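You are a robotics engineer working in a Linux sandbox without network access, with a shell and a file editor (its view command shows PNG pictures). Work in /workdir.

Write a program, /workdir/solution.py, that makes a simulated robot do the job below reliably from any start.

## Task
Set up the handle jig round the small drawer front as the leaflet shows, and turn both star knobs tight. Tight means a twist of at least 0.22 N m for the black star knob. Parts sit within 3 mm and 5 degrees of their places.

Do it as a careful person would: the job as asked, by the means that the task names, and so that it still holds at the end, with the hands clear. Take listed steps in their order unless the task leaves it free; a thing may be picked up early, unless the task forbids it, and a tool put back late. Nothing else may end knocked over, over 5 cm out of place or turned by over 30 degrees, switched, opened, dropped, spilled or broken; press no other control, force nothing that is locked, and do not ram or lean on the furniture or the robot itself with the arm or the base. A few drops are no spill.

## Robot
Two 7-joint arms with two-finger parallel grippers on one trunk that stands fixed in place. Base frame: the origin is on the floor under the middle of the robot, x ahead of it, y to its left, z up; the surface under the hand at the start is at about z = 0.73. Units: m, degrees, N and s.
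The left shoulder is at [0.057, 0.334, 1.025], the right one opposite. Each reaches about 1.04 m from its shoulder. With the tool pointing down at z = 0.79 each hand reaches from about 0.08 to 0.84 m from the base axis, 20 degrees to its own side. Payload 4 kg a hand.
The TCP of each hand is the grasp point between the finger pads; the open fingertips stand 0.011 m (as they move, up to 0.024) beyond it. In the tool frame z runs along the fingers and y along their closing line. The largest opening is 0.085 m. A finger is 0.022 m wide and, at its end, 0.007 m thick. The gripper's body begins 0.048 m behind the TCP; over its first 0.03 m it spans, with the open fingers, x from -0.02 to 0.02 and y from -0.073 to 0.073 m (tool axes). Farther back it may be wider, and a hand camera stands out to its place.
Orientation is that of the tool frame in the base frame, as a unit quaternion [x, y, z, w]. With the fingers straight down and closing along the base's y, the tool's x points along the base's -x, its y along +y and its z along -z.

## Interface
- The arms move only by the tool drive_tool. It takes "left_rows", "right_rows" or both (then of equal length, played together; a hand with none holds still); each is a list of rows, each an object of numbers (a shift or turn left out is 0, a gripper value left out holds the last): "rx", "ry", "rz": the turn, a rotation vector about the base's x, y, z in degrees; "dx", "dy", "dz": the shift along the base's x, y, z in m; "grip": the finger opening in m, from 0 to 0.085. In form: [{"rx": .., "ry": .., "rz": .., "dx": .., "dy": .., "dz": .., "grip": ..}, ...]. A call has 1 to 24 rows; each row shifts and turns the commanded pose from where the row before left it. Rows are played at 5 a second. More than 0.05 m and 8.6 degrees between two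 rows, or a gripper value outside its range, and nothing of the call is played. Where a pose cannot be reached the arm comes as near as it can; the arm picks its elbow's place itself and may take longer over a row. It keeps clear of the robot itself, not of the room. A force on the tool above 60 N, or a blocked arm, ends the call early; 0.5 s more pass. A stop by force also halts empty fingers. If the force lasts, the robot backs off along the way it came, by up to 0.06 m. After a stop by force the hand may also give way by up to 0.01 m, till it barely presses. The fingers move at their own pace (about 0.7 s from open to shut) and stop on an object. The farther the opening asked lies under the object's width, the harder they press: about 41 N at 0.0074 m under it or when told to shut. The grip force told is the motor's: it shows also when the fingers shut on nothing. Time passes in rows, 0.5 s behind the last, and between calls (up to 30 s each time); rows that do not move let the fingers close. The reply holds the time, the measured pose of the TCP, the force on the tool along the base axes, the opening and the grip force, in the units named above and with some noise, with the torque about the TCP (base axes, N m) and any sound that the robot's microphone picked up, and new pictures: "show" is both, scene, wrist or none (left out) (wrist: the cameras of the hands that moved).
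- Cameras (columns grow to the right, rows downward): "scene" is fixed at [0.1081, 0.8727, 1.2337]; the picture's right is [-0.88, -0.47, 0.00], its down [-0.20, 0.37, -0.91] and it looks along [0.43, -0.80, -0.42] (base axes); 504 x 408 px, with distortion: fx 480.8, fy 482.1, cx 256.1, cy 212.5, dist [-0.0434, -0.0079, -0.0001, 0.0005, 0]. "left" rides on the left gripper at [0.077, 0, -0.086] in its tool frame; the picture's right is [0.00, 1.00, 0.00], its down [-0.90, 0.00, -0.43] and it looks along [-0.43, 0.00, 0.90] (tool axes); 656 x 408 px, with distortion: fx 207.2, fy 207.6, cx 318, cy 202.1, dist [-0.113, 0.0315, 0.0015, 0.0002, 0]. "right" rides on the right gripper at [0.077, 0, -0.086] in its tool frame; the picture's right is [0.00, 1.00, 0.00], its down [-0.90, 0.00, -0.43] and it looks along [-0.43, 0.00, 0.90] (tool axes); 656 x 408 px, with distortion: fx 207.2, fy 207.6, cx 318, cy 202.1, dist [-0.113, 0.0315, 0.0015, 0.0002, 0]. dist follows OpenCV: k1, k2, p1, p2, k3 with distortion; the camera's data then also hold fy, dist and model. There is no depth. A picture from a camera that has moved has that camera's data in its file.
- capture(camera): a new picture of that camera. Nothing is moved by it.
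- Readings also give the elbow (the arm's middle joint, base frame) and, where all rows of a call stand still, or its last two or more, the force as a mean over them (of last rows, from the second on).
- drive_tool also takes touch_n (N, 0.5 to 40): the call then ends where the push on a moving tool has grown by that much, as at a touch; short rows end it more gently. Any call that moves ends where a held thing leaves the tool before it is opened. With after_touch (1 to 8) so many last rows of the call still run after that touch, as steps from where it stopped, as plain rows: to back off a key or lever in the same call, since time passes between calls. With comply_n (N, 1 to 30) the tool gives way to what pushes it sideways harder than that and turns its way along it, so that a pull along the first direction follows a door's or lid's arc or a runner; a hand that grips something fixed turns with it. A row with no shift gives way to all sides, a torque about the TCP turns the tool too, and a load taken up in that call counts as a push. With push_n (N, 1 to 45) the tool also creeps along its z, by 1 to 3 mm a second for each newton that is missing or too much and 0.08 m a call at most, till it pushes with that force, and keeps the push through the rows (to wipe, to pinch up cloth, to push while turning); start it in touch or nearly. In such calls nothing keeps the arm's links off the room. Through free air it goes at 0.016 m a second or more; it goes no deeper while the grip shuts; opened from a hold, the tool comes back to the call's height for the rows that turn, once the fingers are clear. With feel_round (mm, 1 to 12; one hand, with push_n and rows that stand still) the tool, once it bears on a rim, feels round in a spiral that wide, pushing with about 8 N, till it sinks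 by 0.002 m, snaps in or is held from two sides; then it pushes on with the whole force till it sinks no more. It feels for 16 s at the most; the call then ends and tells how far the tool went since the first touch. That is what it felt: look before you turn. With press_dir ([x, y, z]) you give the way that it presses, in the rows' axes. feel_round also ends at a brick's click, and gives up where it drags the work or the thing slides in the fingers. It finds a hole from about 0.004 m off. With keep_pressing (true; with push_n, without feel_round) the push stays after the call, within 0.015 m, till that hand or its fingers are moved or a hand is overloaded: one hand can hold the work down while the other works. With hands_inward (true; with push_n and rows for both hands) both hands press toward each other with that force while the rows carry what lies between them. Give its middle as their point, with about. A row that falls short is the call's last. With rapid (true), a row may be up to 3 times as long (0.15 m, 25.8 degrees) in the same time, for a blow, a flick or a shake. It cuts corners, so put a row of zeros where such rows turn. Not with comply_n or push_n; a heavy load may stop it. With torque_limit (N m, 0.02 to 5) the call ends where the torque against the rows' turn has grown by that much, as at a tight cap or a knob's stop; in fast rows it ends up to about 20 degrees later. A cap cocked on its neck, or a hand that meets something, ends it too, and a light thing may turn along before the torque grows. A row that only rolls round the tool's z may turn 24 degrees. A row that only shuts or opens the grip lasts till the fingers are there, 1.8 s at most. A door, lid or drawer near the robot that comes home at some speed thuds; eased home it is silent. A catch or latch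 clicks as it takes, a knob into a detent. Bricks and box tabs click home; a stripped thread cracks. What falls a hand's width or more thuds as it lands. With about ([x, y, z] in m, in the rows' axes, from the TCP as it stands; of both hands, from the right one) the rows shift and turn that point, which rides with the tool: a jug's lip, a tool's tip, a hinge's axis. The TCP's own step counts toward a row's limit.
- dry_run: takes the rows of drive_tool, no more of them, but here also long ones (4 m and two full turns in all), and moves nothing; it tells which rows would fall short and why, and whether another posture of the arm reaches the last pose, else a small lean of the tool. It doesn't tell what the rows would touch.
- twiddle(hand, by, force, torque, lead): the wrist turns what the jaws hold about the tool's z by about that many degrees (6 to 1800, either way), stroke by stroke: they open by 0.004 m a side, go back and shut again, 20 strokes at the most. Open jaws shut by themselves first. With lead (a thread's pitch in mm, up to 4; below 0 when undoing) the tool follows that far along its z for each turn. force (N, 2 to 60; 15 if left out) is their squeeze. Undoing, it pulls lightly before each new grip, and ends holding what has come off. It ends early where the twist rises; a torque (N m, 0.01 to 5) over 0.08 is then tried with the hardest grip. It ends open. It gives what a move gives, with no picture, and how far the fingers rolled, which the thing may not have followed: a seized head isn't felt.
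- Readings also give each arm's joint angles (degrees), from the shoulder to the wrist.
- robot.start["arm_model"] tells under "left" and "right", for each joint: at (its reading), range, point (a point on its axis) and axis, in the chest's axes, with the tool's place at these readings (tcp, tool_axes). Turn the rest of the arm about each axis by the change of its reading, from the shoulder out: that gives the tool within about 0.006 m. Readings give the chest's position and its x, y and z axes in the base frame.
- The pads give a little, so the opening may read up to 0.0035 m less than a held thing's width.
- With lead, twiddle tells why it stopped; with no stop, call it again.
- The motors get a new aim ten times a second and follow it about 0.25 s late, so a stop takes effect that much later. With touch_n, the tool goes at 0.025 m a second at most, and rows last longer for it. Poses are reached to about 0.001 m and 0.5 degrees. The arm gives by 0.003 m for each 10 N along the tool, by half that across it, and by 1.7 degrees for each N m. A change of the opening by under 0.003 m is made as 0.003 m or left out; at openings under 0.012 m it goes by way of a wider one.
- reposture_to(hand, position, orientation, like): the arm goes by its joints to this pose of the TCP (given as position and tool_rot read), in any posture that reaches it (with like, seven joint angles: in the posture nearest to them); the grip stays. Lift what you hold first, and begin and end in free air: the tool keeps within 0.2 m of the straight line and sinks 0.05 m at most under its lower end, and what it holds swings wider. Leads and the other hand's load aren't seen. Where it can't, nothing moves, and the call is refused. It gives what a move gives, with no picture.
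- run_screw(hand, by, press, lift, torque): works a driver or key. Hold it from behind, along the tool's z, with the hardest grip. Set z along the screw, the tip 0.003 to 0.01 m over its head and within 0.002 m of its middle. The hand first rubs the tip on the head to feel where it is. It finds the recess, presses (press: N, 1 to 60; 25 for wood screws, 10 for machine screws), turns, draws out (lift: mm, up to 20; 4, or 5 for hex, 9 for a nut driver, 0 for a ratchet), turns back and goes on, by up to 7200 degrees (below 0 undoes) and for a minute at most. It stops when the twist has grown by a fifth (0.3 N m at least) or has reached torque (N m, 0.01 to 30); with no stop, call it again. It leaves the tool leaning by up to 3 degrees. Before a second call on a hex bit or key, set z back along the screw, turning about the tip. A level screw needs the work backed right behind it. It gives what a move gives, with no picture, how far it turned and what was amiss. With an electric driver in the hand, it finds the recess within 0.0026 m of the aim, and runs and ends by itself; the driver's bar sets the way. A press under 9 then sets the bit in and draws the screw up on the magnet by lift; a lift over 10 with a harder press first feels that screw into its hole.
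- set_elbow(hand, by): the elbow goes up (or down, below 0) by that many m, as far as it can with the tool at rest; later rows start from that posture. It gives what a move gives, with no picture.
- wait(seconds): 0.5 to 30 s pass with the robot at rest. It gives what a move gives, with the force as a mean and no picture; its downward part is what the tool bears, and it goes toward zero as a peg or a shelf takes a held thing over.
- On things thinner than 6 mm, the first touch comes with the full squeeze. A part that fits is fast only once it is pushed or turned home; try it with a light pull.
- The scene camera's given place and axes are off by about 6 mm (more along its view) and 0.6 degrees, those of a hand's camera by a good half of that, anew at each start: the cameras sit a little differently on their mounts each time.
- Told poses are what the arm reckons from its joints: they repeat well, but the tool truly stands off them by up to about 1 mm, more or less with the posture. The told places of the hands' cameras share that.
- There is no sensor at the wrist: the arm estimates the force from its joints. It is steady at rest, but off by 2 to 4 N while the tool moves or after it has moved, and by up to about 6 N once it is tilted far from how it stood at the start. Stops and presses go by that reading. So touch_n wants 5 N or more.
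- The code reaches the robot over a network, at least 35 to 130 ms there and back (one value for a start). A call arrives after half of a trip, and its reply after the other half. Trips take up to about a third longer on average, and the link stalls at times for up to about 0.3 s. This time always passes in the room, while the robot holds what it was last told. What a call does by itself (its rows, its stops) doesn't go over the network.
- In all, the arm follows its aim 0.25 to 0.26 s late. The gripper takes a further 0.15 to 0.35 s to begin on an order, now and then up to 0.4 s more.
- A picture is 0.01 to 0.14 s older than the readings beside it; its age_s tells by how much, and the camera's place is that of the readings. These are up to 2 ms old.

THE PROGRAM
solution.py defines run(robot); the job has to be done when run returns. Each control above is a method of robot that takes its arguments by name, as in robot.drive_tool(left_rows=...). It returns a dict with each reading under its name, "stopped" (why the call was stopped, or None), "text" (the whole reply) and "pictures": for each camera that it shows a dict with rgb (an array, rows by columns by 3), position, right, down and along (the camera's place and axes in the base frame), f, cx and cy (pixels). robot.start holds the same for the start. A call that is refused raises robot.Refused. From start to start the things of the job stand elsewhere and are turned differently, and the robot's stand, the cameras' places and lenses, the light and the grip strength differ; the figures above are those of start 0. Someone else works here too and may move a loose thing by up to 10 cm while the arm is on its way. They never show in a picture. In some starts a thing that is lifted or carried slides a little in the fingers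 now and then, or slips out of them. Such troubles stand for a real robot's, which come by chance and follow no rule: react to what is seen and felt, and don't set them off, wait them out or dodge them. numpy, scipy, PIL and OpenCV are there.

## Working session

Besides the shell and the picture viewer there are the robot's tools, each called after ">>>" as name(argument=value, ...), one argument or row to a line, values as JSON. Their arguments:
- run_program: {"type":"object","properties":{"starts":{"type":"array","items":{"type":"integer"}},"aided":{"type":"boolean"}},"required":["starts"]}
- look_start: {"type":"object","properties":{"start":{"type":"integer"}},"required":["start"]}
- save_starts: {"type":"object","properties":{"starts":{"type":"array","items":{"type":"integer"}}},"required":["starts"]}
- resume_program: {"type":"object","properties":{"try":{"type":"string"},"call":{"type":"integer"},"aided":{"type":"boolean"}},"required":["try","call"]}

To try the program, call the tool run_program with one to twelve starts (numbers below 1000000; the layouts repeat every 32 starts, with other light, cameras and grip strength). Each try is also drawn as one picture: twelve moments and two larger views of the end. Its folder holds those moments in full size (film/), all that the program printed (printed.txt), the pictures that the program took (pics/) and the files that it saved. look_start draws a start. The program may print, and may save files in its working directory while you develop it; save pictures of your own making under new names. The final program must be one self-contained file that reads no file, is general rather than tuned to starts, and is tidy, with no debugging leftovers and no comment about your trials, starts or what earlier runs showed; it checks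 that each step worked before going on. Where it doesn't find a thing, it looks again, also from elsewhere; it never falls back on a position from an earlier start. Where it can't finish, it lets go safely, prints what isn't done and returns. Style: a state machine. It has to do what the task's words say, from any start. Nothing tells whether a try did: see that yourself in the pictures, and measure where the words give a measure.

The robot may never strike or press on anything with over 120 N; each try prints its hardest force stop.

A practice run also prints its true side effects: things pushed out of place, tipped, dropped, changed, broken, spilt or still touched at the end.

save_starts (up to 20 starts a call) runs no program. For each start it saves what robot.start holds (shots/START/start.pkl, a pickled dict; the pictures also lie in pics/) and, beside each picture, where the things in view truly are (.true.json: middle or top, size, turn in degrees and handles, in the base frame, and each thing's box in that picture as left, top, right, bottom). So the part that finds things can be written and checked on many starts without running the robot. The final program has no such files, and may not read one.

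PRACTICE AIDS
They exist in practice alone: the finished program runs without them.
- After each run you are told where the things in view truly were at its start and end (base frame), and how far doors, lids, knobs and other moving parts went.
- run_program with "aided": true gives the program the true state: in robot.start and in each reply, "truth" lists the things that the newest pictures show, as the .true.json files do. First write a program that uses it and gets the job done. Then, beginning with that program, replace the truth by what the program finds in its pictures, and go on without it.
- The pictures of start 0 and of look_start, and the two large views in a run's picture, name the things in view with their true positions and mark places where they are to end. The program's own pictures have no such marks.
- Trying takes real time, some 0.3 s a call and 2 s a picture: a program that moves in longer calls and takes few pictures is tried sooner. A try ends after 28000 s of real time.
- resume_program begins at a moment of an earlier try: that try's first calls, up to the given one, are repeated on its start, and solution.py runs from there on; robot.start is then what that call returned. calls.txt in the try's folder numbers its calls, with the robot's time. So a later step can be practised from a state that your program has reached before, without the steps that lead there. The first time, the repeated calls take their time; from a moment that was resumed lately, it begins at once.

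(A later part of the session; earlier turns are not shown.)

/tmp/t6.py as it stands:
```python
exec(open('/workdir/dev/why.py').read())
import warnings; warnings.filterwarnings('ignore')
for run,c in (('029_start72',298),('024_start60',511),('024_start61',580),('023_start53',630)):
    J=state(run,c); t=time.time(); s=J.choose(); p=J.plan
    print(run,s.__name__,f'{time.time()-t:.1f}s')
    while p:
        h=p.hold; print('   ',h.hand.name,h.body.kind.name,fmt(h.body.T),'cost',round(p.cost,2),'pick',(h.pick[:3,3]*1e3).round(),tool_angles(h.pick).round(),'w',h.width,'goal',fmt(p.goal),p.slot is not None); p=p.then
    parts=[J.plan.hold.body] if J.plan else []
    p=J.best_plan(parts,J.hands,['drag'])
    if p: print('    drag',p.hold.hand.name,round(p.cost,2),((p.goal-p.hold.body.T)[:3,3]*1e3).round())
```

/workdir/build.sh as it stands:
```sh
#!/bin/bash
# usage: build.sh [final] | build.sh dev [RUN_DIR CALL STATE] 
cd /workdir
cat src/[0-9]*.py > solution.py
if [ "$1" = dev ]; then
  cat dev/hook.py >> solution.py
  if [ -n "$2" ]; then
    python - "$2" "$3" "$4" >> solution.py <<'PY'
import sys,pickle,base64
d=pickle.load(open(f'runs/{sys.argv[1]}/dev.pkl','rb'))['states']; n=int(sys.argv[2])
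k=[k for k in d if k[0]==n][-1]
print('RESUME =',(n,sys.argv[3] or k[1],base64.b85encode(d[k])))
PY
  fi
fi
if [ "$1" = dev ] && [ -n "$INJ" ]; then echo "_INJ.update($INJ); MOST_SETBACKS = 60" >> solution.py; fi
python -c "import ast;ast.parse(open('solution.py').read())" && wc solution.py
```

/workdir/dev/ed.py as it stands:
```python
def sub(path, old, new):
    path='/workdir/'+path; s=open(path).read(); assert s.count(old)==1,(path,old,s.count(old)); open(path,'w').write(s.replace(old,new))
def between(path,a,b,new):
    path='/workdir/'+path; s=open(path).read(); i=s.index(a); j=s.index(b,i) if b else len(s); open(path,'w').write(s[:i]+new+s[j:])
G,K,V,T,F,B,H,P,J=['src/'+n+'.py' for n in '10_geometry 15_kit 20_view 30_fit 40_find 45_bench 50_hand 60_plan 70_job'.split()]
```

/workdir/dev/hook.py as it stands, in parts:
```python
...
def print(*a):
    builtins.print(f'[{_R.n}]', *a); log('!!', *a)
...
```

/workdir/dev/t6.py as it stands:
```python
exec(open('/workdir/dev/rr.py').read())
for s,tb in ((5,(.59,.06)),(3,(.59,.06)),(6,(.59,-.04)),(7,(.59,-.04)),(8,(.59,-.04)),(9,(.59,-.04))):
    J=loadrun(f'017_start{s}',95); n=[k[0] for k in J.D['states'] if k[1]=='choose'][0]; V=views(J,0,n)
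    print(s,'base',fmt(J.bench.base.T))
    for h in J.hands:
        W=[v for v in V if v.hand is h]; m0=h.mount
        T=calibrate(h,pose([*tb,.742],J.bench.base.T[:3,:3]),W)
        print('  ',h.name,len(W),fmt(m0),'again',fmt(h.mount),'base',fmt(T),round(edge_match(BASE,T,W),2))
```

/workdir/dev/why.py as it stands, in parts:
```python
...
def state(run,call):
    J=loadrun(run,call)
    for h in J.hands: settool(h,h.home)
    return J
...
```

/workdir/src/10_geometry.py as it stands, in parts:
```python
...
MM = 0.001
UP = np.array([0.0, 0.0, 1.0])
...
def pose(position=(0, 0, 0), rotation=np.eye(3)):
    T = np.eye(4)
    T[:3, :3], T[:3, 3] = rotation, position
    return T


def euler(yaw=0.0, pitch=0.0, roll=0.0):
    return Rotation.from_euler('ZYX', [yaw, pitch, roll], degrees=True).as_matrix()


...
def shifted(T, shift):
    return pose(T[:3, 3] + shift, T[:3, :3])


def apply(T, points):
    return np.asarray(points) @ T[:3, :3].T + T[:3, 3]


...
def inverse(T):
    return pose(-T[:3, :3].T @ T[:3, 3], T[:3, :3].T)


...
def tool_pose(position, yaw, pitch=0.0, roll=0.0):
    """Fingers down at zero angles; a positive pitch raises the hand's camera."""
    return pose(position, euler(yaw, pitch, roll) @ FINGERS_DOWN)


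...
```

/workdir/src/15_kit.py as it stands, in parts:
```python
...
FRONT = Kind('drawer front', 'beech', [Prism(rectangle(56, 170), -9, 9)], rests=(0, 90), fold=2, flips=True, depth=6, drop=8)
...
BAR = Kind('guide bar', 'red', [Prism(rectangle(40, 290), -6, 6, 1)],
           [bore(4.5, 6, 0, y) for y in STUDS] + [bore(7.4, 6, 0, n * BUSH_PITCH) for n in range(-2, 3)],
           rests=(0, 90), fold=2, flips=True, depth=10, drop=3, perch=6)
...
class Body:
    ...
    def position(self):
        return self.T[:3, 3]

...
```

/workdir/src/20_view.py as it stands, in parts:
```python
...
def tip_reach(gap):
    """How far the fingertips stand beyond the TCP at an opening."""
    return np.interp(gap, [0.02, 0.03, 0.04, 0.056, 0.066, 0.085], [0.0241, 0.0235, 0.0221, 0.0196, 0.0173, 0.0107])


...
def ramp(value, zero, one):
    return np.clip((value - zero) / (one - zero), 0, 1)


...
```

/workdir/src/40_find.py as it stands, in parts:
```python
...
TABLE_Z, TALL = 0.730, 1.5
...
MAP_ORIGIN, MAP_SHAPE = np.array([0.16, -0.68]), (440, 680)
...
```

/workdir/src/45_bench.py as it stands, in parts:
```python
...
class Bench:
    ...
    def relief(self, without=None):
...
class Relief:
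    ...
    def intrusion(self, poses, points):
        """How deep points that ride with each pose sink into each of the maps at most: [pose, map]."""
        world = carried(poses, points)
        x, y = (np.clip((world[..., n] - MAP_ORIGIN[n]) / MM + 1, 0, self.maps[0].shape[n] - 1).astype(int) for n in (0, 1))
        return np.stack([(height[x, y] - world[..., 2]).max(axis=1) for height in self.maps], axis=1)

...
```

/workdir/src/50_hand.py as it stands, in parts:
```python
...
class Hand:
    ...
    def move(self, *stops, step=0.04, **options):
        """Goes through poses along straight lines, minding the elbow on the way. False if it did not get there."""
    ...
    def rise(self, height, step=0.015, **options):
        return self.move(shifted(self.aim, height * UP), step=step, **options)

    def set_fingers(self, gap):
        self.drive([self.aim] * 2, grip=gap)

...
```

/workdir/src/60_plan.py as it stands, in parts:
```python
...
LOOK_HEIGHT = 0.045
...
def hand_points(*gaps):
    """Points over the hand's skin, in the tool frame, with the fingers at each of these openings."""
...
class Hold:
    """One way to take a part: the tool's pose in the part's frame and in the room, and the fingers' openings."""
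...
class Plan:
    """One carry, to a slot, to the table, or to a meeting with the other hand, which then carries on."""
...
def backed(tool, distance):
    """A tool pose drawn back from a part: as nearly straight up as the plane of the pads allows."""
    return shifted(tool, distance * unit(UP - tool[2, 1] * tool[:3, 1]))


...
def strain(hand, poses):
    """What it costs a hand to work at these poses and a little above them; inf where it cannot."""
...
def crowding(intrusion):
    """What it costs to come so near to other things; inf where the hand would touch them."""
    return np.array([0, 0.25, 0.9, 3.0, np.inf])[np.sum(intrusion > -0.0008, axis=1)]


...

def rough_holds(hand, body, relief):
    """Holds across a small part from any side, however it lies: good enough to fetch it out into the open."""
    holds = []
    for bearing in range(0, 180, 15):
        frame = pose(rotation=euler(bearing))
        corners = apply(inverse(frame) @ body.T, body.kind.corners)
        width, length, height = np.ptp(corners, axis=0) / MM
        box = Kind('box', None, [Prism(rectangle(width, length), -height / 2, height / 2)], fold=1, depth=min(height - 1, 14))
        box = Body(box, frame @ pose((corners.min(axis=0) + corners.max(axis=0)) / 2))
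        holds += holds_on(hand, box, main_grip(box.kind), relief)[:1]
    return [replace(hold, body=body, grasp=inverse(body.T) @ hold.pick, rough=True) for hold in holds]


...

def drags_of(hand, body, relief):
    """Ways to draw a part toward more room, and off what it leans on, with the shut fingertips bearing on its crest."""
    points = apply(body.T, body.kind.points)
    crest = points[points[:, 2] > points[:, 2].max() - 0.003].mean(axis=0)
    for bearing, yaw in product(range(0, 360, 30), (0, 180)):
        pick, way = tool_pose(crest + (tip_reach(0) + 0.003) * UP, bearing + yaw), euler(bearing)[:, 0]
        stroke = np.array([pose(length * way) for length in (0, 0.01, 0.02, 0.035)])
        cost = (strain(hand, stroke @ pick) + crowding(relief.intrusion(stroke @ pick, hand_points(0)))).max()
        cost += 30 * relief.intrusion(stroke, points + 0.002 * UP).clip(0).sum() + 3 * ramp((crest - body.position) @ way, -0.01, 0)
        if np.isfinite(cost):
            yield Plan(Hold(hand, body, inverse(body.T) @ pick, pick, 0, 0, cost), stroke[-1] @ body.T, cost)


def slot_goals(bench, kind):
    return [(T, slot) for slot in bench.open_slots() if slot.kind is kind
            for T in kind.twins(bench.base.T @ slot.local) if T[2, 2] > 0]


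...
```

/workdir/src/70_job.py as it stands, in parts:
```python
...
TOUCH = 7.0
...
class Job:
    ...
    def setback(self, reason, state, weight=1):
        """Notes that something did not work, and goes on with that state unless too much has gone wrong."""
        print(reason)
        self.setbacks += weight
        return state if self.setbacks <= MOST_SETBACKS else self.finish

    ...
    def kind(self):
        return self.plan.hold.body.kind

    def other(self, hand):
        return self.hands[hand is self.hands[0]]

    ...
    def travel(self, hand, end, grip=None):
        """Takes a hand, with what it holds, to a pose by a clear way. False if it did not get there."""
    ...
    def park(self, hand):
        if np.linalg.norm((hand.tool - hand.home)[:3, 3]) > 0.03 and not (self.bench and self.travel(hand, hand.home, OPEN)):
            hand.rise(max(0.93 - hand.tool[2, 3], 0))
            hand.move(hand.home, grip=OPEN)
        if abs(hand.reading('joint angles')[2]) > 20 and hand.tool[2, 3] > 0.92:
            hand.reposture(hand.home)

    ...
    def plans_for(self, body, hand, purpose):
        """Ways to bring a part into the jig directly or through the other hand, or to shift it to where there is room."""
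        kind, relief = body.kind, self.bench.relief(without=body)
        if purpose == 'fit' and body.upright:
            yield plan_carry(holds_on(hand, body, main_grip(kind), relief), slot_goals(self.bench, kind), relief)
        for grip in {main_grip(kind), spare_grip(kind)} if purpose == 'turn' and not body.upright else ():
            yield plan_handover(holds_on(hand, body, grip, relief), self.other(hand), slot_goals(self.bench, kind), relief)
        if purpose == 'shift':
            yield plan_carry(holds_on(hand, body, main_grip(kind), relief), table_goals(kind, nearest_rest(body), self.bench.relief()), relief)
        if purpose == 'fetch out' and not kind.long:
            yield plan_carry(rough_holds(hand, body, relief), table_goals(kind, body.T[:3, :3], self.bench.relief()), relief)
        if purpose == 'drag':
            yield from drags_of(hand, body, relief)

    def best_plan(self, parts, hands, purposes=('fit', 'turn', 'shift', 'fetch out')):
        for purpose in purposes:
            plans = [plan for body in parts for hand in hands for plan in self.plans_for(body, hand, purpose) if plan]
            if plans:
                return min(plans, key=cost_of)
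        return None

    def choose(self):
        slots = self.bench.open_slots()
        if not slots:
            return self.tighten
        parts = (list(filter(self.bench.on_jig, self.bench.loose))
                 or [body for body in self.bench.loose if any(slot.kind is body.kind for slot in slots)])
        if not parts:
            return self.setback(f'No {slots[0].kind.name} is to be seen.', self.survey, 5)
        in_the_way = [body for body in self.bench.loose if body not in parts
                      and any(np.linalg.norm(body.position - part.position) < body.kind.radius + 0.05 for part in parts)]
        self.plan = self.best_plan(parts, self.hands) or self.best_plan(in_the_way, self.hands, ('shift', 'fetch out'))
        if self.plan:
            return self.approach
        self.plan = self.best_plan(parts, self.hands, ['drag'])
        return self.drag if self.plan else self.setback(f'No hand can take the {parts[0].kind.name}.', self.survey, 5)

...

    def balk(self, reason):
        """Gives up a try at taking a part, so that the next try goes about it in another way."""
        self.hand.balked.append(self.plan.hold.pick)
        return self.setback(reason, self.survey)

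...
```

```bash
cd /workdir && cat > /tmp/t7.py <<'EOF'
exec(open('/workdir/dev/why.py').read())
import warnings; warnings.filterwarnings('ignore')
for run,c in (('024_start60',511),('024_start61',580),('023_start53',630)):
    J=state(run,c); body=[b for b in J.bench.loose if b.kind is (FRONT if '60' in run else BAR)][0]; relief=J.bench.relief(without=body)
    best={}
    for h in J.hands:
        for p in drags_of(h,body,relief):
            k=tuple(((p.goal-body.T)[:2,3]*1e3).round().astype(int).tolist()); best[k]=min(best.get(k,99),round(float(p.cost),1))
    print(run,best)
    c=((body.position[:2]-MAP_ORIGIN)/MM).astype(int); print(((relief.maps[0][c[0]-60:c[0]+70:6,c[1]-150:c[1]+151:25].T-TABLE_Z)*1e3).round().astype(int))
EOF
./build.sh dev; python /tmp/t7.py
```

```text
  1964  12688 103106 solution.py
024_start60 {(0, 35): 13.6, (-18, 30): 7.6, (-30, 18): 6.3, (-35, 0): 6.3, (-30, -18): 6.3, (-18, -30): 7.6, (0, -35): 13.6}
[[ 0  0  0  0  0  0  0  0  0  0  0  0  0  0  0  0  0  0  0  0  0  0]
 [ 0  0  0  0  0  0  0  0  0  0  0  0  0  0  0  0  0  0  0  0  0  0]
 [ 0  0  0  0  0  0  0  0  0  0  0  0  0  0  0  0  0  0  0  0  0  0]
 [ 0  0  0  0  0  0  0  0  0  0  0  0  0  0  0 24 24 24 24 24 24 24]
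 [ 0  0  0  0  0  0  0  0  0  0  0  0  0  0  0 24 24 24 24 24 24 24]
 [ 0  0  0  0  0  0  0  0  0  0  0  0  0  0  0 24 24 24 24 24 24 24]
 [ 0  0  0  0  0  0  0  0  0  0  0  0  0  0  0 24 24 24 24 43 43 43]
 [ 0  0  0  0  0  0  0  0  0  0  0  0  0  0  0 24 24 24 24 43 43 43]
 [ 0  0  0  0  0  0  0  0  0  0  0  0  0  0  0 24 24 24 24 43 43 43]
 [ 0  0  0  0  0  0  0  0  0  0  0  0  0  0  0 24 24 24 24 43 43 43]
 [ 0  0  0  0  0  0  0  0  0  0  0  0  0  0  0 24 24 24 24 43 43 43]
 [ 0  0  0  0  0  0  0  0  0  0  0  0  0  0  0 24 24 24 24 43 43 43]
 [ 0  0  0  0  0 23 23 23  0  0  0  0  0  0  0 24 24 24 24 24 24 24]]
024_start61 {(17, 30): 9.8, (0, 35): 8.8, (-17, 30): 9.4, (-17, -30): 10.9, (0, -35): 10.6}
[[25 25 25 25 25 25 25  0  0  0  0  0  0  0  0  0  0  0  0  0  0  0]
 [25 25 25 25 25 25 25  0  0  0  0  0  0  0  0  0  0  0  0  0  0  0]
 [25 25 25 25 25 25 25  0  0  0  0  0  0  0  0  0 20 20 20 20 20 20]
 [25 25 25 25 25 25 25  0  0  0  0  0  0  0  0  0  0 12 12  0  0  0]
 [40 40 40 25 25 25 25  0  0  0  0  0  0  0  0  0  0 12 12  0  0  0]
 [25 25 25 25 25 25 25  0  0  0  0  0  0  0  0  0 12 12 12  0  0  0]
 [25 25 25 25 25 25 25  0  0  0  0  0  0  0  0  0 12 12 12  0  0  0]
 [25 25 25 25 25 25 25  0  0  0  0  0  0  0  0  0 12 12 12  0  0  0]
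 [39 39 39 25 25 25 25  0  0  0  0  0  0  0  0  0 12 12 12  0  0  0]
 [25 25 25 25 25 25 25  0  0  0  0  0  0  0  0  0 12 20 12  0  0  0]
 [25 25 25 25 25 25 25  0  0  0  0  0  0  0  0  0 20 20 20 20 20 20]
 [25 25 25 25 25 25 25  0  0  0  0  0  0  0  0  0  0  0  0  0  0  0]
 [25 25 25 25 25 25 25  0  0  0  0  0  0  0  0  0  0  0  0  0  0  0]]
023_start53 {(17, 30): 11.3, (0, 35): 9.7, (-17, 30): 10.4, (-30, 17): 10.9, (-35, 0): 13.1, (-30, -18): 10.6, (-17, -30): 8.3, (35, 0): 12.7, (30, 17): 12.3, (0, -35): 6.4, (17, -30): 10.8, (30, -18): 11.6}
[[ 0  0  0  0  0  0  0  0  0  0  0  0  0  0  0  0  0  0  0  0  0  0]
 [25 25 25 25 25 25 25 25  0  0  0  0  0  0  0  0  0  0  0  0  0  0]
 [25 25 25 25 25 25 25 25  0  0  0  0  0  0  0 20 20 20 20 20 20 20]
 [42 25 25 25 25 25 25 25  0  0  0  0  0  0  0  0  0 20 20 12  0  0]
 [42 39 39 39 25 25 25 25  0  0  0  0  0  0  0  0  0 20 20 12  0  0]
 [42 25 25 25 25 25 25 25  0  0  0  0  0  0  0  0  0 28 20 12  0  0]
 [42 25 25 25 25 25 25 25  0  0  0  0  0  0  0  0  0 20 20 12  0  0]
 [42 25 25 25 25 25 25 25  0  0  0  0  0  0  0  0  0 20 20 12  0  0]
 [42 41 41 41 25 25 25 25  0  0  0  0  0  0  0  0  0 20 20 12  0  0]
 [42 25 25 25 25 25 25 25  0  0  0  0  0  0  0  0  0 28 20 12  0  0]
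 [25 25 25 25 25 25 25 25  0  0  0  0  0  0  0 28 28 28 28 28 28 20]
 [25 25 25 25 25 25 25 25  0  0  0  0  0  0  0  0  0  0  0  0  0  0]
 [25 25 25 25 25 25 25 25  0  0  0  0  0  0  0  0  0  0  0  0  0  0]]
```

```bash
cd /workdir && cat > /tmp/e.py <<'EOF'
exec(open('/workdir/dev/ed.py').read())
sub(P,"cost += 30 * relief.intrusion(stroke, points + 0.002 * UP).clip(0).sum() + 3 * ramp((crest - body.position) @ way, -0.01, 0)",
"cost += 10 * relief.intrusion(stroke, points + 0.002 * UP).clip(0).sum() + 6 * ramp((crest - body.position) @ way, -0.008, 0.008)")
EOF
python /tmp/e.py; ./build.sh dev; python /tmp/t7.py | grep start; INJ="until=6" ./build.sh dev 023_start53 630 choose
```

```text
  1964  12688 103111 solution.py
024_start60 {(0, 35): 6.5, (-18, 30): 4.5, (-30, 18): 4.1, (-35, 0): 4.1, (-30, -18): 4.1, (-18, -30): 4.5, (0, -35): 6.5}
024_start61 {(17, 30): 7.2, (0, 35): 3.9, (-17, 30): 3.3, (-17, -30): 4.5, (0, -35): 7.4}
023_start53 {(17, 30): 4.5, (0, 35): 5.2, (-17, 30): 7.7, (-30, 17): 9.2, (-35, 0): 11.4, (-30, -18): 9.1, (-17, -30): 7.0, (35, 0): 4.6, (30, 17): 4.5, (0, -35): 4.1, (17, -30): 4.1, (30, -18): 3.8}
  1966  12697 116324 solution.py
```

>>> resume_program(
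  try="023_start53",
  call=630,
  aided=true,
)

```text
start 53: the program ran to its end; ended at 2671 s after 734 calls; force stops 0; side effects: none; picture: runs/037_start53/film.png
truly, at the start (base frame, m): brass dog middle [0.46, 0.276, 0.747], turned -4.0 degrees; brass dog middle [0.822, 0.202, 0.747], turned 20.0 degrees; brass dog middle [0.428, 0.017, 0.747], turned -44.0 degrees; brass dog middle [0.793, 0.275, 0.747], turned 70.0 degrees; silver drill bush middle [0.68, 0.128, 0.741], turned 90.0 degrees; silver drill bush middle [0.49, -0.031, 0.741], turned 63.0 degrees; black drill bush middle [0.469, 0.224, 0.741], turned -176.0 degrees; small drawer front middle [0.388, -0.332, 0.739], turned -175.0 degrees; dowelled fence middle [0.378, -0.097, 0.746], turned 51.0 degrees; red guide bar middle [0.725, -0.04, 0.746], turned -90.0 degrees; spacer block middle [0.841, -0.4, 0.739], turned -34.0 degrees; thick washer middle [0.735, 0.255, 0.766], turned -90.0 degrees; spacer block middle [0.485, -0.257, 0.739], turned -47.0 degrees; thick washer middle [0.735, 0.195, 0.766], turned -90.0 degrees; black star knob middle [0.68, -0.298, 0.74], turned 114.0 degrees; black star knob middle [0.672, -0.371, 0.74], turned 70.0 degrees
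truly, at the end (base frame, m): brass dog middle [0.59, 0.056, 0.753], turned -10.0 degrees; brass dog middle [0.59, -0.136, 0.753], turned -178.0 degrees; brass dog middle [0.629, 0.015, 0.753], turned -54.0 degrees; brass dog middle [0.629, -0.095, 0.753], turned 33.0 degrees; silver drill bush middle [0.68, 0.128, 0.741], turned 90.0 degrees; silver drill bush middle [0.49, -0.031, 0.741], turned 63.0 degrees; black drill bush middle [0.469, 0.224, 0.741], turned -176.0 degrees; small drawer front middle [0.591, -0.039, 0.763], turned -89.0 degrees; dowelled fence middle [0.551, -0.04, 0.756], turned 90.0 degrees; red guide bar middle [0.68, -0.046, 0.747], turned -90.0 degrees; spacer block middle [0.59, 0.086, 0.763], turned 90.0 degrees; thick washer middle [0.735, 0.255, 0.766], turned -90.0 degrees; spacer block middle [0.59, -0.164, 0.763], turned 0.0 degrees; thick washer middle [0.735, 0.195, 0.766], turned -90.0 degrees; black star knob middle [0.68, -0.298, 0.74], turned 114.0 degrees; black star knob middle [0.672, -0.371, 0.74], turned 70.0 degrees
[635] The guide bar cannot be taken where it lay.
[739] The guide bar cannot be taken where it lay.
[842] The guide bar cannot be taken where it lay.
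[948] The guide bar cannot be taken where it lay.
[1051] The guide bar cannot be taken where it lay.
[1153] The guide bar cannot be taken where it lay.
[1258] The guide bar cannot be taken where it lay.
[1364] The guide bar cannot be taken where it lay.
1364 calls, 287 pics, 1223s
```

```bash
cd /workdir && grep -A7 "== drag" runs/037_start53/log.txt | cut -c1-130 | grep -v "plan_route\|== survey"; grep "guide bar 0" runs/037_start53/log.txt | grep -v measure; INJ="until=6" ./build.sh dev 024_start61 580 choose
```

```text
== drag @630 0s
  631 t1178 r 12  [666.5 -39.  837.9] [  0.2   0.2 -30. ] F[-2.5  2.1 -2.5] g85.1 E[ 410 -205 1220]  
  632 t1180 r 2  [666.3 -38.7 836.8] [  0.2   0.2 -30. ] F[-2.5  2.1 -2.4] g0.0 E[ 410 -205 1220]  
  633 t1184 r 16 {'touch_n': 7.0} [665.7 -38.8 788.6] [  0.1   0.2 -30. ] F[-2.4  1.7 -0.9] g0.0 E[ 420 -203 1203] stopped in row 
  634 t1187 r 12 {'push_n': 10} [696.7 -55.6 774.5] [  0.3   0.1 -30. ] F[-0.5  4.1  3.9] g0.0 E[ 434 -207 1170]  
  635 t1189 r 4  [695.5 -56.7 816.9] [  0.3   0.1 -30. ] F[-0.4  0.8 -1.8] g0.0 E[ 427 -210 1190]  
!! The guide bar cannot be taken where it lay.
--
== drag @734 160s
  735 t1389 r 12  [667.2 -40.7 835.5] [  0.    0.2 -90.2] F[-4.7  0.2 -1.2] g85.1 E[ 399 -182 1225]  
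  736 t1392 r 2  [667.3 -39.6 835.6] [  0.1   0.1 -89.8] F[-4.7  0.6 -1.3] g0.0 E[ 399 -181 1225]  
  737 t1395 r 15 {'touch_n': 7.0} [667.9 -39.5 788. ] [  0.1   0.1 -89.8] F[-1.3  0.3  0.7] g0.0 E[ 407 -178 1206] stopped in row 
  738 t1398 r 12 {'push_n': 10} [669.9 -68.3 788.2] [  0.6  -0.7 -89.7] F[-1.2  7.2 10.4] g0.0 E[ 407 -197 1223]  
  739 t1400 r 4  [666.8 -74.6 823. ] [  0.1  -0.1 -89.7] F[-3.7  2.2 -0.2] g0.0 E[ 400 -203 1238]  
!! The guide bar cannot be taken where it lay.
--
== drag @837 322s
  838 t1594 r 12  [666.8 -43.5 835.8] [ -0.1   0.1 -59.9] F[-2.   1.1  0.1] g85.1 E[ 397 -182 1228]  
  839 t1597 r 2  [667.  -44.5 834.8] [ -0.3   0.  -59.9] F[-1.6  1.9 -0.6] g0.0 E[ 397 -184 1228]  
  840 t1600 r 15 {'touch_n': 7.0} [666.7 -44.2 788.5] [ -0.1   0.1 -59.9] F[-3.9  0.1  0.7] g0.0 E[ 406 -180 1210] stopped in row 
  841 t1603 r 12 {'push_n': 10} [687.  -72.9 780.4] [  0.1  -0.2 -59.9] F[-0.6  3.4  5.1] g0.0 E[ 419 -197 1200]  
  842 t1605 r 4  [685.1 -74.1 820.7] [ -0.4  -0.2 -60. ] F[-2.7  0.8 -1.4] g0.0 E[ 410 -199 1218]  
!! The guide bar cannot be taken where it lay.
--
== drag @943 501s
  944 t1808 r 12  [667.5 -50.2 836.8] [   0.4    0.1 -120. ] F[-3.2  2.  -2.1] g85.1 E[ 389 -171 1232]  
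  945 t1811 r 2  [666.4 -50.1 834.9] [   0.2    0.1 -120. ] F[-2.7  2.7 -1.6] g0.0 E[ 390 -171 1232]  
  946 t1814 r 15 {'touch_n': 7.0} [666.7 -50.4 788.5] [   0.3    0.2 -120. ] F[-4.4  0.6  0.4] g0.0 E[ 398 -167 1213] stopped in r
  947 t1817 r 12 {'push_n': 10} [687.5 -20.7 780.1] [  -0.1   -0.3 -120.1] F[-0.7 -0.2  5.8] g0.0 E[ 412 -151 1171]  
  948 t1819 r 4  [685.5 -20.1 820.2] [   0.1    0.1 -120.1] F[-1.5  2.4 -1.1] g0.0 E[ 407 -154 1185]  
!! The guide bar cannot be taken where it lay.
--
== drag @1046 682s
  1047 t2020 r 13  [667.8 -45.2 836. ] [-0.1 -0.   0.3] F[-1.9  1.8 -0.2] g84.8 E[ 411 -209 1222]  
  1048 t2022 r 2  [667.  -45.2 835.7] [-0.1 -0.1 -0.1] F[-3.   0.9 -0.9] g0.0 E[ 409 -209 1224]  
  1049 t2026 r 16 {'touch_n': 7.0} [667.6 -45.1 788.6] [-0.1 -0.1 -0.1] F[-3.   1.   0.3] g0.0 E[ 418 -204 1206] stopped in row 15
  1050 t2029 r 12 {'push_n': 10} [704.2 -44.8 767.9] [-0.  -0.3 -0.1] F[-2.8  2.3  4.2] g0.0 E[ 436 -196 1153]  
  1051 t2030 r 4  [702.1 -45.3 809.3] [0.1 0.1 0. ] F[-2.3 -0.5 -1.4] g0.0 E[ 432 -197 1170]  
!! The guide bar cannot be taken where it lay.
--
== drag @1148 863s
  1149 t2231 r 12  [667.4 -45.  835.6] [  -0.1    0.3 -150. ] F[-1.7  0.6 -0.5] g84.8 E[ 391 -166 1226]  
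  1150 t2233 r 2  [667.  -45.4 835.2] [  -0.1    0.2 -150. ] F[-1.5  0.5 -0.2] g0.0 E[ 389 -166 1228]  
  1151 t2237 r 15 {'touch_n': 7.0} [667.8 -44.8 788.6] [  -0.1    0.2 -150. ] F[-1.8  1.2  0.7] g0.0 E[ 398 -161 1209] stopped in 
  1152 t2240 r 12 {'push_n': 10} [697.6 -26.9 773.7] [  -0.2    0.2 -150. ] F[-2.3 -0.1  2.5] g0.0 E[ 419 -154 1152]  
  1153 t2241 r 4  [697.7 -27.2 817.5] [  -0.     0.1 -150. ] F[-2.9  0.9  0.7] g0.0 E[ 416 -158 1169]  
!! The guide bar cannot be taken where it lay.
--
== drag @1253 1033s
  1254 t2445 l 22  [668.1 -45.4 834.9] [  -0.2    0.1 -119.9] F[-1.2 -0.1  0.7] g85.1 E[ 387   96 1149]  
  1255 t2447 l 2  [668.2 -45.2 834.6] [  -0.2    0.1 -119.9] F[-1.3  0.2 -0.1] g0.0 E[ 386   96 1147]  
  1256 t2450 l 15 {'touch_n': 7.0} [667.9 -45.3 789.3] [  -0.2    0.1 -119.9] F[-1.2  0.9  2.5] g0.0 E[ 385   88 1136] stopped in 
  1257 t2453 l 12 {'push_n': 10} [687.8 -17.1 780.7] [  -0.7   -0.2 -119.8] F[-0.3 -3.6  6.7] g0.0 E[ 397  104 1132]  
  1258 t2455 l 4  [686.3 -14.8 820.6] [  -0.2    0.1 -119.9] F[-2.1 -1.9  0.5] g0.0 E[ 398  111 1145]  
!! The guide bar cannot be taken where it lay.
--
== drag @1359 1204s
  1360 t2660 r 12  [666.9 -43.2 835.8] [ -0.1   0.3 -29.8] F[-3.   1.  -0.8] g85.1 E[ 411 -209 1221]  
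  1361 t2663 r 2  [667.  -42.8 835.8] [  0.1  -0.  -29.9] F[-2.1  1.4  0.4] g0.0 E[ 412 -209 1222]  
  1362 t2667 r 16 {'touch_n': 7.0} [667.5 -43.  788.6] [  0.    0.1 -29.9] F[-3.2  0.8  0.1] g0.0 E[ 421 -208 1203] stopped in row
  1363 t2670 r 12 {'push_n': 10} [697.5 -60.2 773.7] [  0.2  -0.1 -29.9] F[-1.9  1.5  1.2] g0.0 E[ 437 -213 1172]  
  1364 t2671 r 4  [697.2 -61.6 816.9] [  0.1  -0.  -29.9] F[-3.5  1.7 -1.6] g0.0 E[ 430 -213 1189]  
!! The guide bar cannot be taken where it lay.
     guide bar 0.52 [678.9 -39.2 747.5] [ 0.1 40.   0. ]
     guide bar 0.53 [679.4 -44.8 747.4] [ 0.  39.5 -0. ]
     guide bar 0.50 [679.5 -45.3 747.5] [-0.  39.5 -0.1]
     guide bar 0.52 [679.4 -45.  747.4] [ 0.  39.5  0. ]
     guide bar 0.51 [678.9 -45.1 747.5] [ 0.1 40.  -0. ]
     guide bar 0.52 [679.2 -44.9 747.5] [-0.  39.7 -0.1]
     guide bar 0.50 [679.4 -44.2 747.4] [ 0.  39.4 -0.1]
  1966  12697 116425 solution.py
```

>>> resume_program(
  try="024_start61",
  call=580,
  aided=true,
)

```text
start 61: the program ran to its end; ended at 2423 s after 712 calls; force stops 0; side effects: none; picture: runs/038_start61/film.png
truly, at the start (base frame, m): brass dog middle [0.351, 0.17, 0.747], turned -62.0 degrees; brass dog middle [0.672, 0.395, 0.747], turned -122.0 degrees; brass dog middle [0.677, 0.227, 0.747], turned -5.0 degrees; brass dog middle [0.459, 0.112, 0.747], turned 97.0 degrees; silver drill bush middle [0.795, 0.362, 0.741], turned -110.0 degrees; silver drill bush middle [0.461, 0.388, 0.741], turned 159.0 degrees; black drill bush middle [0.577, 0.403, 0.741], turned 168.0 degrees; small drawer front middle [0.541, -0.192, 0.739], turned -89.0 degrees; dowelled fence middle [0.677, -0.2, 0.746], turned 77.0 degrees; red guide bar middle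 [0.725, 0.06, 0.746], turned -90.0 degrees; spacer block middle [0.432, -0.008, 0.739], turned -45.0 degrees; thick washer middle [0.735, 0.355, 0.766], turned -90.0 degrees; spacer block middle [0.407, -0.198, 0.739], turned 152.0 degrees; thick washer middle [0.735, 0.295, 0.766], turned -90.0 degrees; black star knob middle [0.766, -0.176, 0.74], turned -175.0 degrees; black star knob middle [0.751, -0.269, 0.74], turned -119.0 degrees
truly, at the end (base frame, m): brass dog middle [0.59, 0.156, 0.753], turned 5.0 degrees; brass dog middle [0.59, -0.036, 0.753], turned -129.0 degrees; brass dog middle [0.629, 0.006, 0.753], turned -30.0 degrees; brass dog middle [0.629, 0.115, 0.753], turned 111.0 degrees; silver drill bush middle [0.795, 0.362, 0.741], turned -110.0 degrees; silver drill bush middle [0.461, 0.388, 0.741], turned 159.0 degrees; black drill bush middle [0.577, 0.403, 0.741], turned 168.0 degrees; small drawer front middle [0.59, 0.059, 0.763], turned -90.0 degrees; dowelled fence middle [0.551, 0.06, 0.756], turned 90.0 degrees; red guide bar middle [0.683, 0.125, 0.742], turned -90.0 degrees; spacer block middle [0.59, 0.184, 0.763], turned 0.0 degrees; thick washer middle [0.735, 0.355, 0.766], turned -90.0 degrees; spacer block middle [0.59, -0.064, 0.763], turned 180.0 degrees; thick washer middle [0.735, 0.295, 0.766], turned -90.0 degrees; black star knob middle [0.766, -0.176, 0.74], turned -175.0 degrees; black star knob middle [0.751, -0.269, 0.74], turned -119.0 degrees
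[585] The guide bar cannot be taken where it lay.
[686] The guide bar cannot be taken where it lay.
[784] The guide bar cannot be taken where it lay.
[887] The guide bar cannot be taken where it lay.
[987] The guide bar cannot be taken where it lay.
[1086] The guide bar cannot be taken where it lay.
[1188] The guide bar cannot be taken where it lay.
[1292] The guide bar cannot be taken where it lay.
1292 calls, 287 pics, 882s
```

```bash
cd /workdir && cat > /tmp/e.py <<'EOF'
exec(open('/workdir/dev/ed.py').read())
between(P,"def drags_of(","def slot_goals(",'''def nudges_of(hand, body, relief):
    """Ways to squeeze a leaning long part upright, or to draw any part toward more room with the shut fingertips."""
    if body.kind.long and 0.4 < abs(body.T[2, 2]) < 0.9:
        yield from (Plan(hold, body.T, hold.cost - 2) for hold in rough_holds(hand, body, relief))
    points = apply(body.T, body.kind.points)
    for bearing, yaw in product(range(0, 360, 30), (0, 180)):
        pick = tool_pose(np.r_[body.position[:2], points[:, 2].max() + tip_reach(0)], bearing + yaw)
        stroke = np.array([pose(length * euler(bearing)[:, 0]) for length in (0, 0.01, 0.02, 0.035)])
        cost = (strain(hand, stroke @ pick) + crowding(relief.intrusion(stroke @ pick, hand_points(0)))).max()
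        cost += 30 * relief.intrusion(stroke, points + 0.002 * UP).clip(0).sum()
        if np.isfinite(cost):
            yield Plan(Hold(hand, body, inverse(body.T) @ pick, pick, 0, 0, cost), stroke[-1] @ body.T, cost)


''')
between(P,"def rough_holds(","        frame = pose(rotation=euler(bearing))",'''def rough_holds(hand, body, relief):
    """Holds across the outline that a part shows from above, however it lies: good enough to move it somewhere better."""
    holds = []
    for bearing in [np.degrees(np.arctan2(-body.T[0, 1], body.T[1, 1]))] if body.kind.long else range(0, 180, 15):
''')
between(J,"        self.plan = self.best_plan(parts, self.hands, ['drag'])","    def balk(",'''        self.plan = self.best_plan(parts, self.hands, ['nudge'])
        return self.nudge if self.plan else self.setback(f'No hand can get at the {parts[0].kind.name}.', self.survey, 5)

    def nudge(self):
        """Moves a part a little that cannot be taken as it lies."""
        hand, hold = self.hand, self.plan.hold
        self.park(self.other(hand))
        if self.travel(hand, backed(hold.pick, LOOK_HEIGHT)):
            hand.set_fingers(hold.opening)
            if hold.rough and hand.move(hold.pick, step=0.004, touch_n=TOUCH):
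                hand.set_fingers(0)
                hand.set_fingers(hand.gap + 0.008)
            elif not hold.rough and not hand.move(shifted(hold.pick, -0.025 * UP), step=0.004, touch_n=TOUCH):
                hand.move(self.plan.goal @ inverse(hold.body.T) @ hand.aim, step=0.003, push_n=10)
            hand.rise(LOOK_HEIGHT)
        return self.balk(f'The {self.kind.name} could not be taken as it lay.')

''')
sub(J,"""        if purpose == 'drag':
            yield from drags_of(hand, body, relief)""","""        if purpose == 'nudge':
            yield from nudges_of(hand, body, relief)""")
EOF
python /tmp/e.py; ./build.sh dev; sed -i "s/\['drag'\]/['nudge']/" /tmp/t6.py; python /tmp/t6.py
```

```text
  1968  12705 103428 solution.py
029_start72 approach 0.4s
    left drawer front [490.3 -69.1 751.3] [ -1.1 -27.8  -0.2] cost 2.46 pick [480. -69. 771.] [ -1. -28.  89.] w 0.056 goal [590.2 -40.2 763. ] [ 0.1  0.  -0. ] True
    drag right -0.72 [0. 0. 0.]
024_start60 nudge 2.7s
    left drawer front [490.4 -97.  739. ] [ 0.1 -0.  -0. ] cost 3.32 pick [490. -97. 772.] [  0.  -0. 150.] w 0 goal [460.1 -79.5 739. ] [ 0.1 -0.  -0. ] False
    drag left 3.32 [-30.  18.   0.]
024_start61 nudge 2.4s
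    left guide bar [684.1  60.  742.2] [ 0.4 -8.8 -0.1] cost 6.91 pick [684.  60. 775.] [   0.   -0. -120.] w 0 goal [701.6  90.3 742.2] [ 0.4 -8.8 -0.1] False
    drag left 6.91 [17. 30.  0.]
023_start53 nudge 1.1s
    right guide bar [678.5 -38.9 747.7] [ 0.  40.6 -0. ] cost -0.18 pick [678. -24. 778.] [  0.  -0. -90.] w 0.038165571784430474 goal [678.5 -38.9 747.7] [ 0.  40.6 -0. ] False
    drag right -0.18 [0. 0. 0.]
```

```bash
cd /workdir && INJ="until=6" ./build.sh dev 023_start53 630 choose
```

```text
  1970  12714 116641 solution.py
```

>>> resume_program(
  try="023_start53",
  call=630,
  aided=true,
)

```text
start 53: the program ran to its end; ended at 1869 s after 348 calls; force stops 0; side effects: none; picture: runs/039_start53/film.png
truly, at the start (base frame, m): brass dog middle [0.46, 0.276, 0.747], turned -4.0 degrees; brass dog middle [0.822, 0.202, 0.747], turned 20.0 degrees; brass dog middle [0.428, 0.017, 0.747], turned -44.0 degrees; brass dog middle [0.793, 0.275, 0.747], turned 70.0 degrees; silver drill bush middle [0.68, 0.128, 0.741], turned 90.0 degrees; silver drill bush middle [0.49, -0.031, 0.741], turned 63.0 degrees; black drill bush middle [0.469, 0.224, 0.741], turned -176.0 degrees; small drawer front middle [0.388, -0.332, 0.739], turned -175.0 degrees; dowelled fence middle [0.378, -0.097, 0.746], turned 51.0 degrees; red guide bar middle [0.725, -0.04, 0.746], turned -90.0 degrees; spacer block middle [0.841, -0.4, 0.739], turned -34.0 degrees; thick washer middle [0.735, 0.255, 0.766], turned -90.0 degrees; spacer block middle [0.485, -0.257, 0.739], turned -47.0 degrees; thick washer middle [0.735, 0.195, 0.766], turned -90.0 degrees; black star knob middle [0.68, -0.298, 0.74], turned 114.0 degrees; black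 star knob middle [0.672, -0.371, 0.74], turned 70.0 degrees
truly, at the end (base frame, m): brass dog middle [0.629, 0.015, 0.753], turned -54.0 degrees; brass dog middle [0.629, -0.095, 0.753], turned 33.0 degrees; silver drill bush middle [0.68, 0.128, 0.741], turned 90.0 degrees; silver drill bush middle [0.49, -0.031, 0.741], turned 63.0 degrees; black drill bush middle [0.469, 0.224, 0.741], turned -176.0 degrees; small drawer front middle [0.591, -0.039, 0.763], turned -89.0 degrees; dowelled fence middle [0.551, -0.04, 0.756], turned 90.0 degrees; red guide bar middle [0.591, -0.04, 0.779], turned 90.0 degrees; thick washer middle [0.735, 0.255, 0.766], turned -90.0 degrees; spacer block middle [0.591, -0.164, 0.763], turned 0.0 degrees; thick washer middle [0.735, 0.195, 0.766], turned -90.0 degrees; black star knob middle [0.68, -0.298, 0.74], turned 114.0 degrees; black star knob middle [0.672, -0.371, 0.74], turned 70.0 degrees; jig leaflet middle [0.913, -0.063, 0.863], turned -88.0 degrees
[636] The guide bar could not be taken as it lay.
[742] The guide bar could not be taken as it lay.
[845] The guide bar could not be taken as it lay.
978 calls, 129 pics, 502s
```

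```bash
cd /workdir && grep -A8 "== nudge" runs/039_start53/log.txt | cut -c1-130 | grep -v "plan_route\|== survey" | head -24; grep "guide bar 0" runs/039_start53/log.txt | grep -v measure; echo; grep -B3 -A3 "^!!" runs/029_start67/log.txt | cut -c1-230 | head -70
```

```text
== nudge @630 1s
  631 t1178 r 13  [677.3 -24.4 823.9] [  0.2  -0.1 -90. ] F[-2.2  1.  -1.4] g85.1 E[ 408 -175 1202]  
  632 t1181 r 2  [677.  -23.  822.8] [  0.2  -0.1 -90. ] F[-2.1  1.  -1.3] g54.0 E[ 409 -174 1201]  
  633 t1184 r 12 {'touch_n': 7.0} [676.5 -23.5 777.1] [  0.2  -0.1 -90. ] F[-2.7  2.7 -2.4] g54.0 E[ 416 -172 1184]  
  634 t1186 r 2  [678.8 -23.2 783.5] [  0.2  -0.3 -90. ] F[-1.6  1.8  0. ] g0.0 E[ 415 -172 1185] stopped in row 2 (right hand): t
  635 t1187 r 2  [679.5 -23.6 785.2] [  0.2  -0.4 -90. ] F[-1.1  1.5  1.4] g8.1 E[ 415 -172 1185]  
  636 t1189 r 4  [679.1 -23.2 828.5] [  0.3  -0.3 -90. ] F[-0.4  0.8 -2.1] g8.1 E[ 408 -175 1201]  
!! The guide bar could not be taken as it lay.
--
== nudge @736 147s
  737 t1388 l 14  [677.6 -34.4 824.7] [-7.5  0.  89.9] F[-0.1 -1.4  0. ] g85.1 E[ 414  168 1184]  
  738 t1390 l 2  [677.6 -34.1 825. ] [-7.5 -0.1 89.9] F[-0.3 -0.8  0.3] g54.3 E[ 414  169 1186]  
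  739 t1393 l 12 {'touch_n': 7.0} [678.2 -34.1 780.3] [-7.5  0.  89.9] F[-1.   0.2  1. ] g54.3 E[ 421  166 1167]  
  740 t1395 l 2  [680.2 -33.  784.2] [-7.4 -0.2 90.1] F[0.6 0.7 4.6] g0.0 E[ 419  167 1170]  
  741 t1397 l 2  [680.4 -33.3 784.6] [-7.4 -0.2 90.1] F[0.5 0.3 5.6] g8.1 E[ 419  167 1167]  
  742 t1398 l 4  [678.1 -34.7 825.4] [-7.5  0.2 90. ] F[-1.1 -1.5  0. ] g8.1 E[ 415  168 1182]  
!! The guide bar could not be taken as it lay.
--
== nudge @839 292s
  840 t1592 r 12  [675.7 -53.3 821.5] [ -0.2   0.  -90.1] F[-3.1  1.8  0.1] g85.1 E[ 403 -182 1218]  
  841 t1594 r 2  [675.3 -53.4 822.1] [  0.   -0.  -90.1] F[-3.9  1.4 -0.4] g54.0 E[ 402 -183 1220]  
  842 t1597 r 12 {'touch_n': 7.0} [675.7 -53.6 777.6] [  0.   -0.  -90.1] F[-2.4  2.1  0.2] g54.0 E[ 411 -179 1200]  
  843 t1599 r 2  [679.5 -52.9 785.4] [  0.3  -0.6 -90. ] F[-1.   1.8  7.5] g14.3 E[ 410 -180 1204]  
  844 t1601 r 2  [680.2 -52.8 787.6] [  0.3  -0.6 -90. ] F[-2.8  1.3  0.4] g22.4 E[ 410 -180 1204]  
     guide bar 0.51 [678.8 -38.2 747.5] [ 0.1 40.   0. ]
     guide bar 0.49 [677.7 -39.2 747.8] [ 0.1 41.8 -0. ]
     guide bar 0.43 [683.4 -38.9 750. ] [  0.1 -90.    0. ]
   > fit_held guide bar 0.67 moved [-1.   0.   0.9] [ 0.1 -0.1 -0.1] at [682.9 -39.6 781.1] [-41.2 -89.9  41.1]
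   > fit_held guide bar 0.60 moved [ 0.2  3.7 -1.3] [ 0.  -0.  -0.2] at [591.1 -34.4 813. ] [-0.5  0.2  0.4]
   > fit_held guide bar 0.60 moved [-0.2  0.4  0.1] [-0.  0.  0.] at [590.3 -38.7 812.2] [-0.   0.2  0.4]

  141 t258 l wait {'seconds': 1.5} [604.1 428.8 804.6] [ 0.2  0.  92.1] F[ 0.3  0.7 -0.7] g0.0 E[ 367  363 1310]  
  142 t260 l 2  [604.1 428.9 804.6] [ 0.2  0.  92.1] F[ 0.5  0.6 -0.5] g32.0 E[ 367  363 1310]  
  143 t261 l 4  [604.1 428.5 850.3] [ 0.2  0.  92.1] F[-0.2 -1.  -0.3] g32.0 E[ 347  362 1330]  
!! The brass dog was not held as it should be.
== survey @143 406s
   > plan_route 5 z850
  144 t264 l 8  [ 379.5  359.5 1019.7] [ 0.2 -0.1 90.2] F[ 1.3 -0.6 -0.6] g32.0 E[  86  335 1444]  
--
  277 t516 l 24 {'touch_n': 7.0} [435.7 146.3 760. ] [ -30.8  -11.2 -120. ] F[1.4 0.1 1.5] g20.0 E[ 319   23 1149] stopped in row 24 (left hand): the force on the tool changed by as much as was asked; the commanded pose now lies o
  278 t517 l 2  [436.  146.2 760.8] [ -30.6  -10.9 -119.9] F[ 2.2 -0.2  2.2] g32.0 E[ 319   22 1149]  
  279 t518 l 4  [435.4 146.9 805. ] [ -30.6  -10.9 -119.9] F[ 1.5 -0.5 -1. ] g31.5 E[ 299   27 1192]  
!! The brass dog was not held as it should be.
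== survey @279 632s
   > plan_route 5 z805
  280 t523 l 22  [389.2 320.  980.5] [ -5.9  -2.2 117.8] F[ 1.6 -0.6 -0.7] g31.5 E[ 193  106 1356]  
  281 t525 l 5  [ 379.5  359.8 1019.9] [-0.2 -0.3 89.8] F[ 1.2 -1.  -0.2] g31.5 E[ 158  143 1389]  
  282 t527 l 2  [ 379.3  359.9 1020. ] [-0.2 -0.3 89.8] F[ 1.4 -1.1 -0.1] g85.1 E[ 158  143 1389]  
  REFUSED reposture_to it found no way there; nothing moved
!! A move was refused: it found no way there; nothing moved
     base 0.82 [589.1  59.4 742. ] [-0.1 -0.1  0.1]
     rack 0.80 [630.7 325.2 741.9] [89.8  0.  -0.1]
     fence stand 0.72 [ 601.8 -210.4  738.5] [-0.1  0.   0. ]
--
  386 t742 l wait {'seconds': 1.5} [418.9   2.2 860.6] [-45.    0.3 -90.2] F[0.  1.9 0.3] g0.0 E[ 296  259 1366]  
  387 t744 l 2  [418.9   2.2 860.6] [-45.    0.3 -90.2] F[0.  2.  0.2] g26.9 E[ 296  259 1366]  
  388 t745 l 4  [418.5   2.6 905.4] [-44.9   0.2 -90.1] F[-0.8  0.9  0.3] g26.9 E[ 259  267 1390]  
!! The brass dog was not held as it should be.
== survey @388 849s
   > plan_route 5 z906
  389 t750 l 21  [393.5 229.5 978.6] [-16.8   0.1 155.7] F[ 1.4 -1.1 -0.1] g26.9 E[ 127  328 1440]  
--
  570 t1080 l 15 {'touch_n': 7.0} [418.7   0.2 765.6] [-0.3  0.1 -0.7] F[-0.5 -0.7  0.8] g32.0 E[ 347  203 1305] stopped in row 8 (left hand): the force on the tool changed by as much as was asked; the commanded pose now lies on t
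  571 t1081 l 2  [418.7   0.3 765.5] [-0.3  0.1 -0.7] F[-0.4 -0.6  0. ] g44.4 E[ 347  203 1305]  
  572 t1083 l 4  [418.2   0.1 811.1] [-0.3  0.1 -0.7] F[-0.1 -0.6 -2.2] g44.4 E[ 331  220 1328]  
!! The spacer block was not held as it should be.
== survey @572 1135s
   > plan_route 5 z811
  573 t1086 l 14  [ 379.1  360.6 1020.8] [ 0.   0.2 90. ] F[ 1.4 -1.5 -1.8] g44.4 E[  88  344 1444]  
--
  897 t1990 l 8  [ 379.3  359.5 1020.6] [-0.1  0.1 90.3] F[ 2.8 -0.9  0.4] g54.1 E[  87  347 1444]  
  898 t1992 l 2  [ 379.5  359.4 1020.5] [-0.1  0.2 90.3] F[ 2.4 -1.2  0.5] g84.9 E[  88  347 1443]  
== report @898 1828s
!! The jig is set up and both knobs are tight.
```

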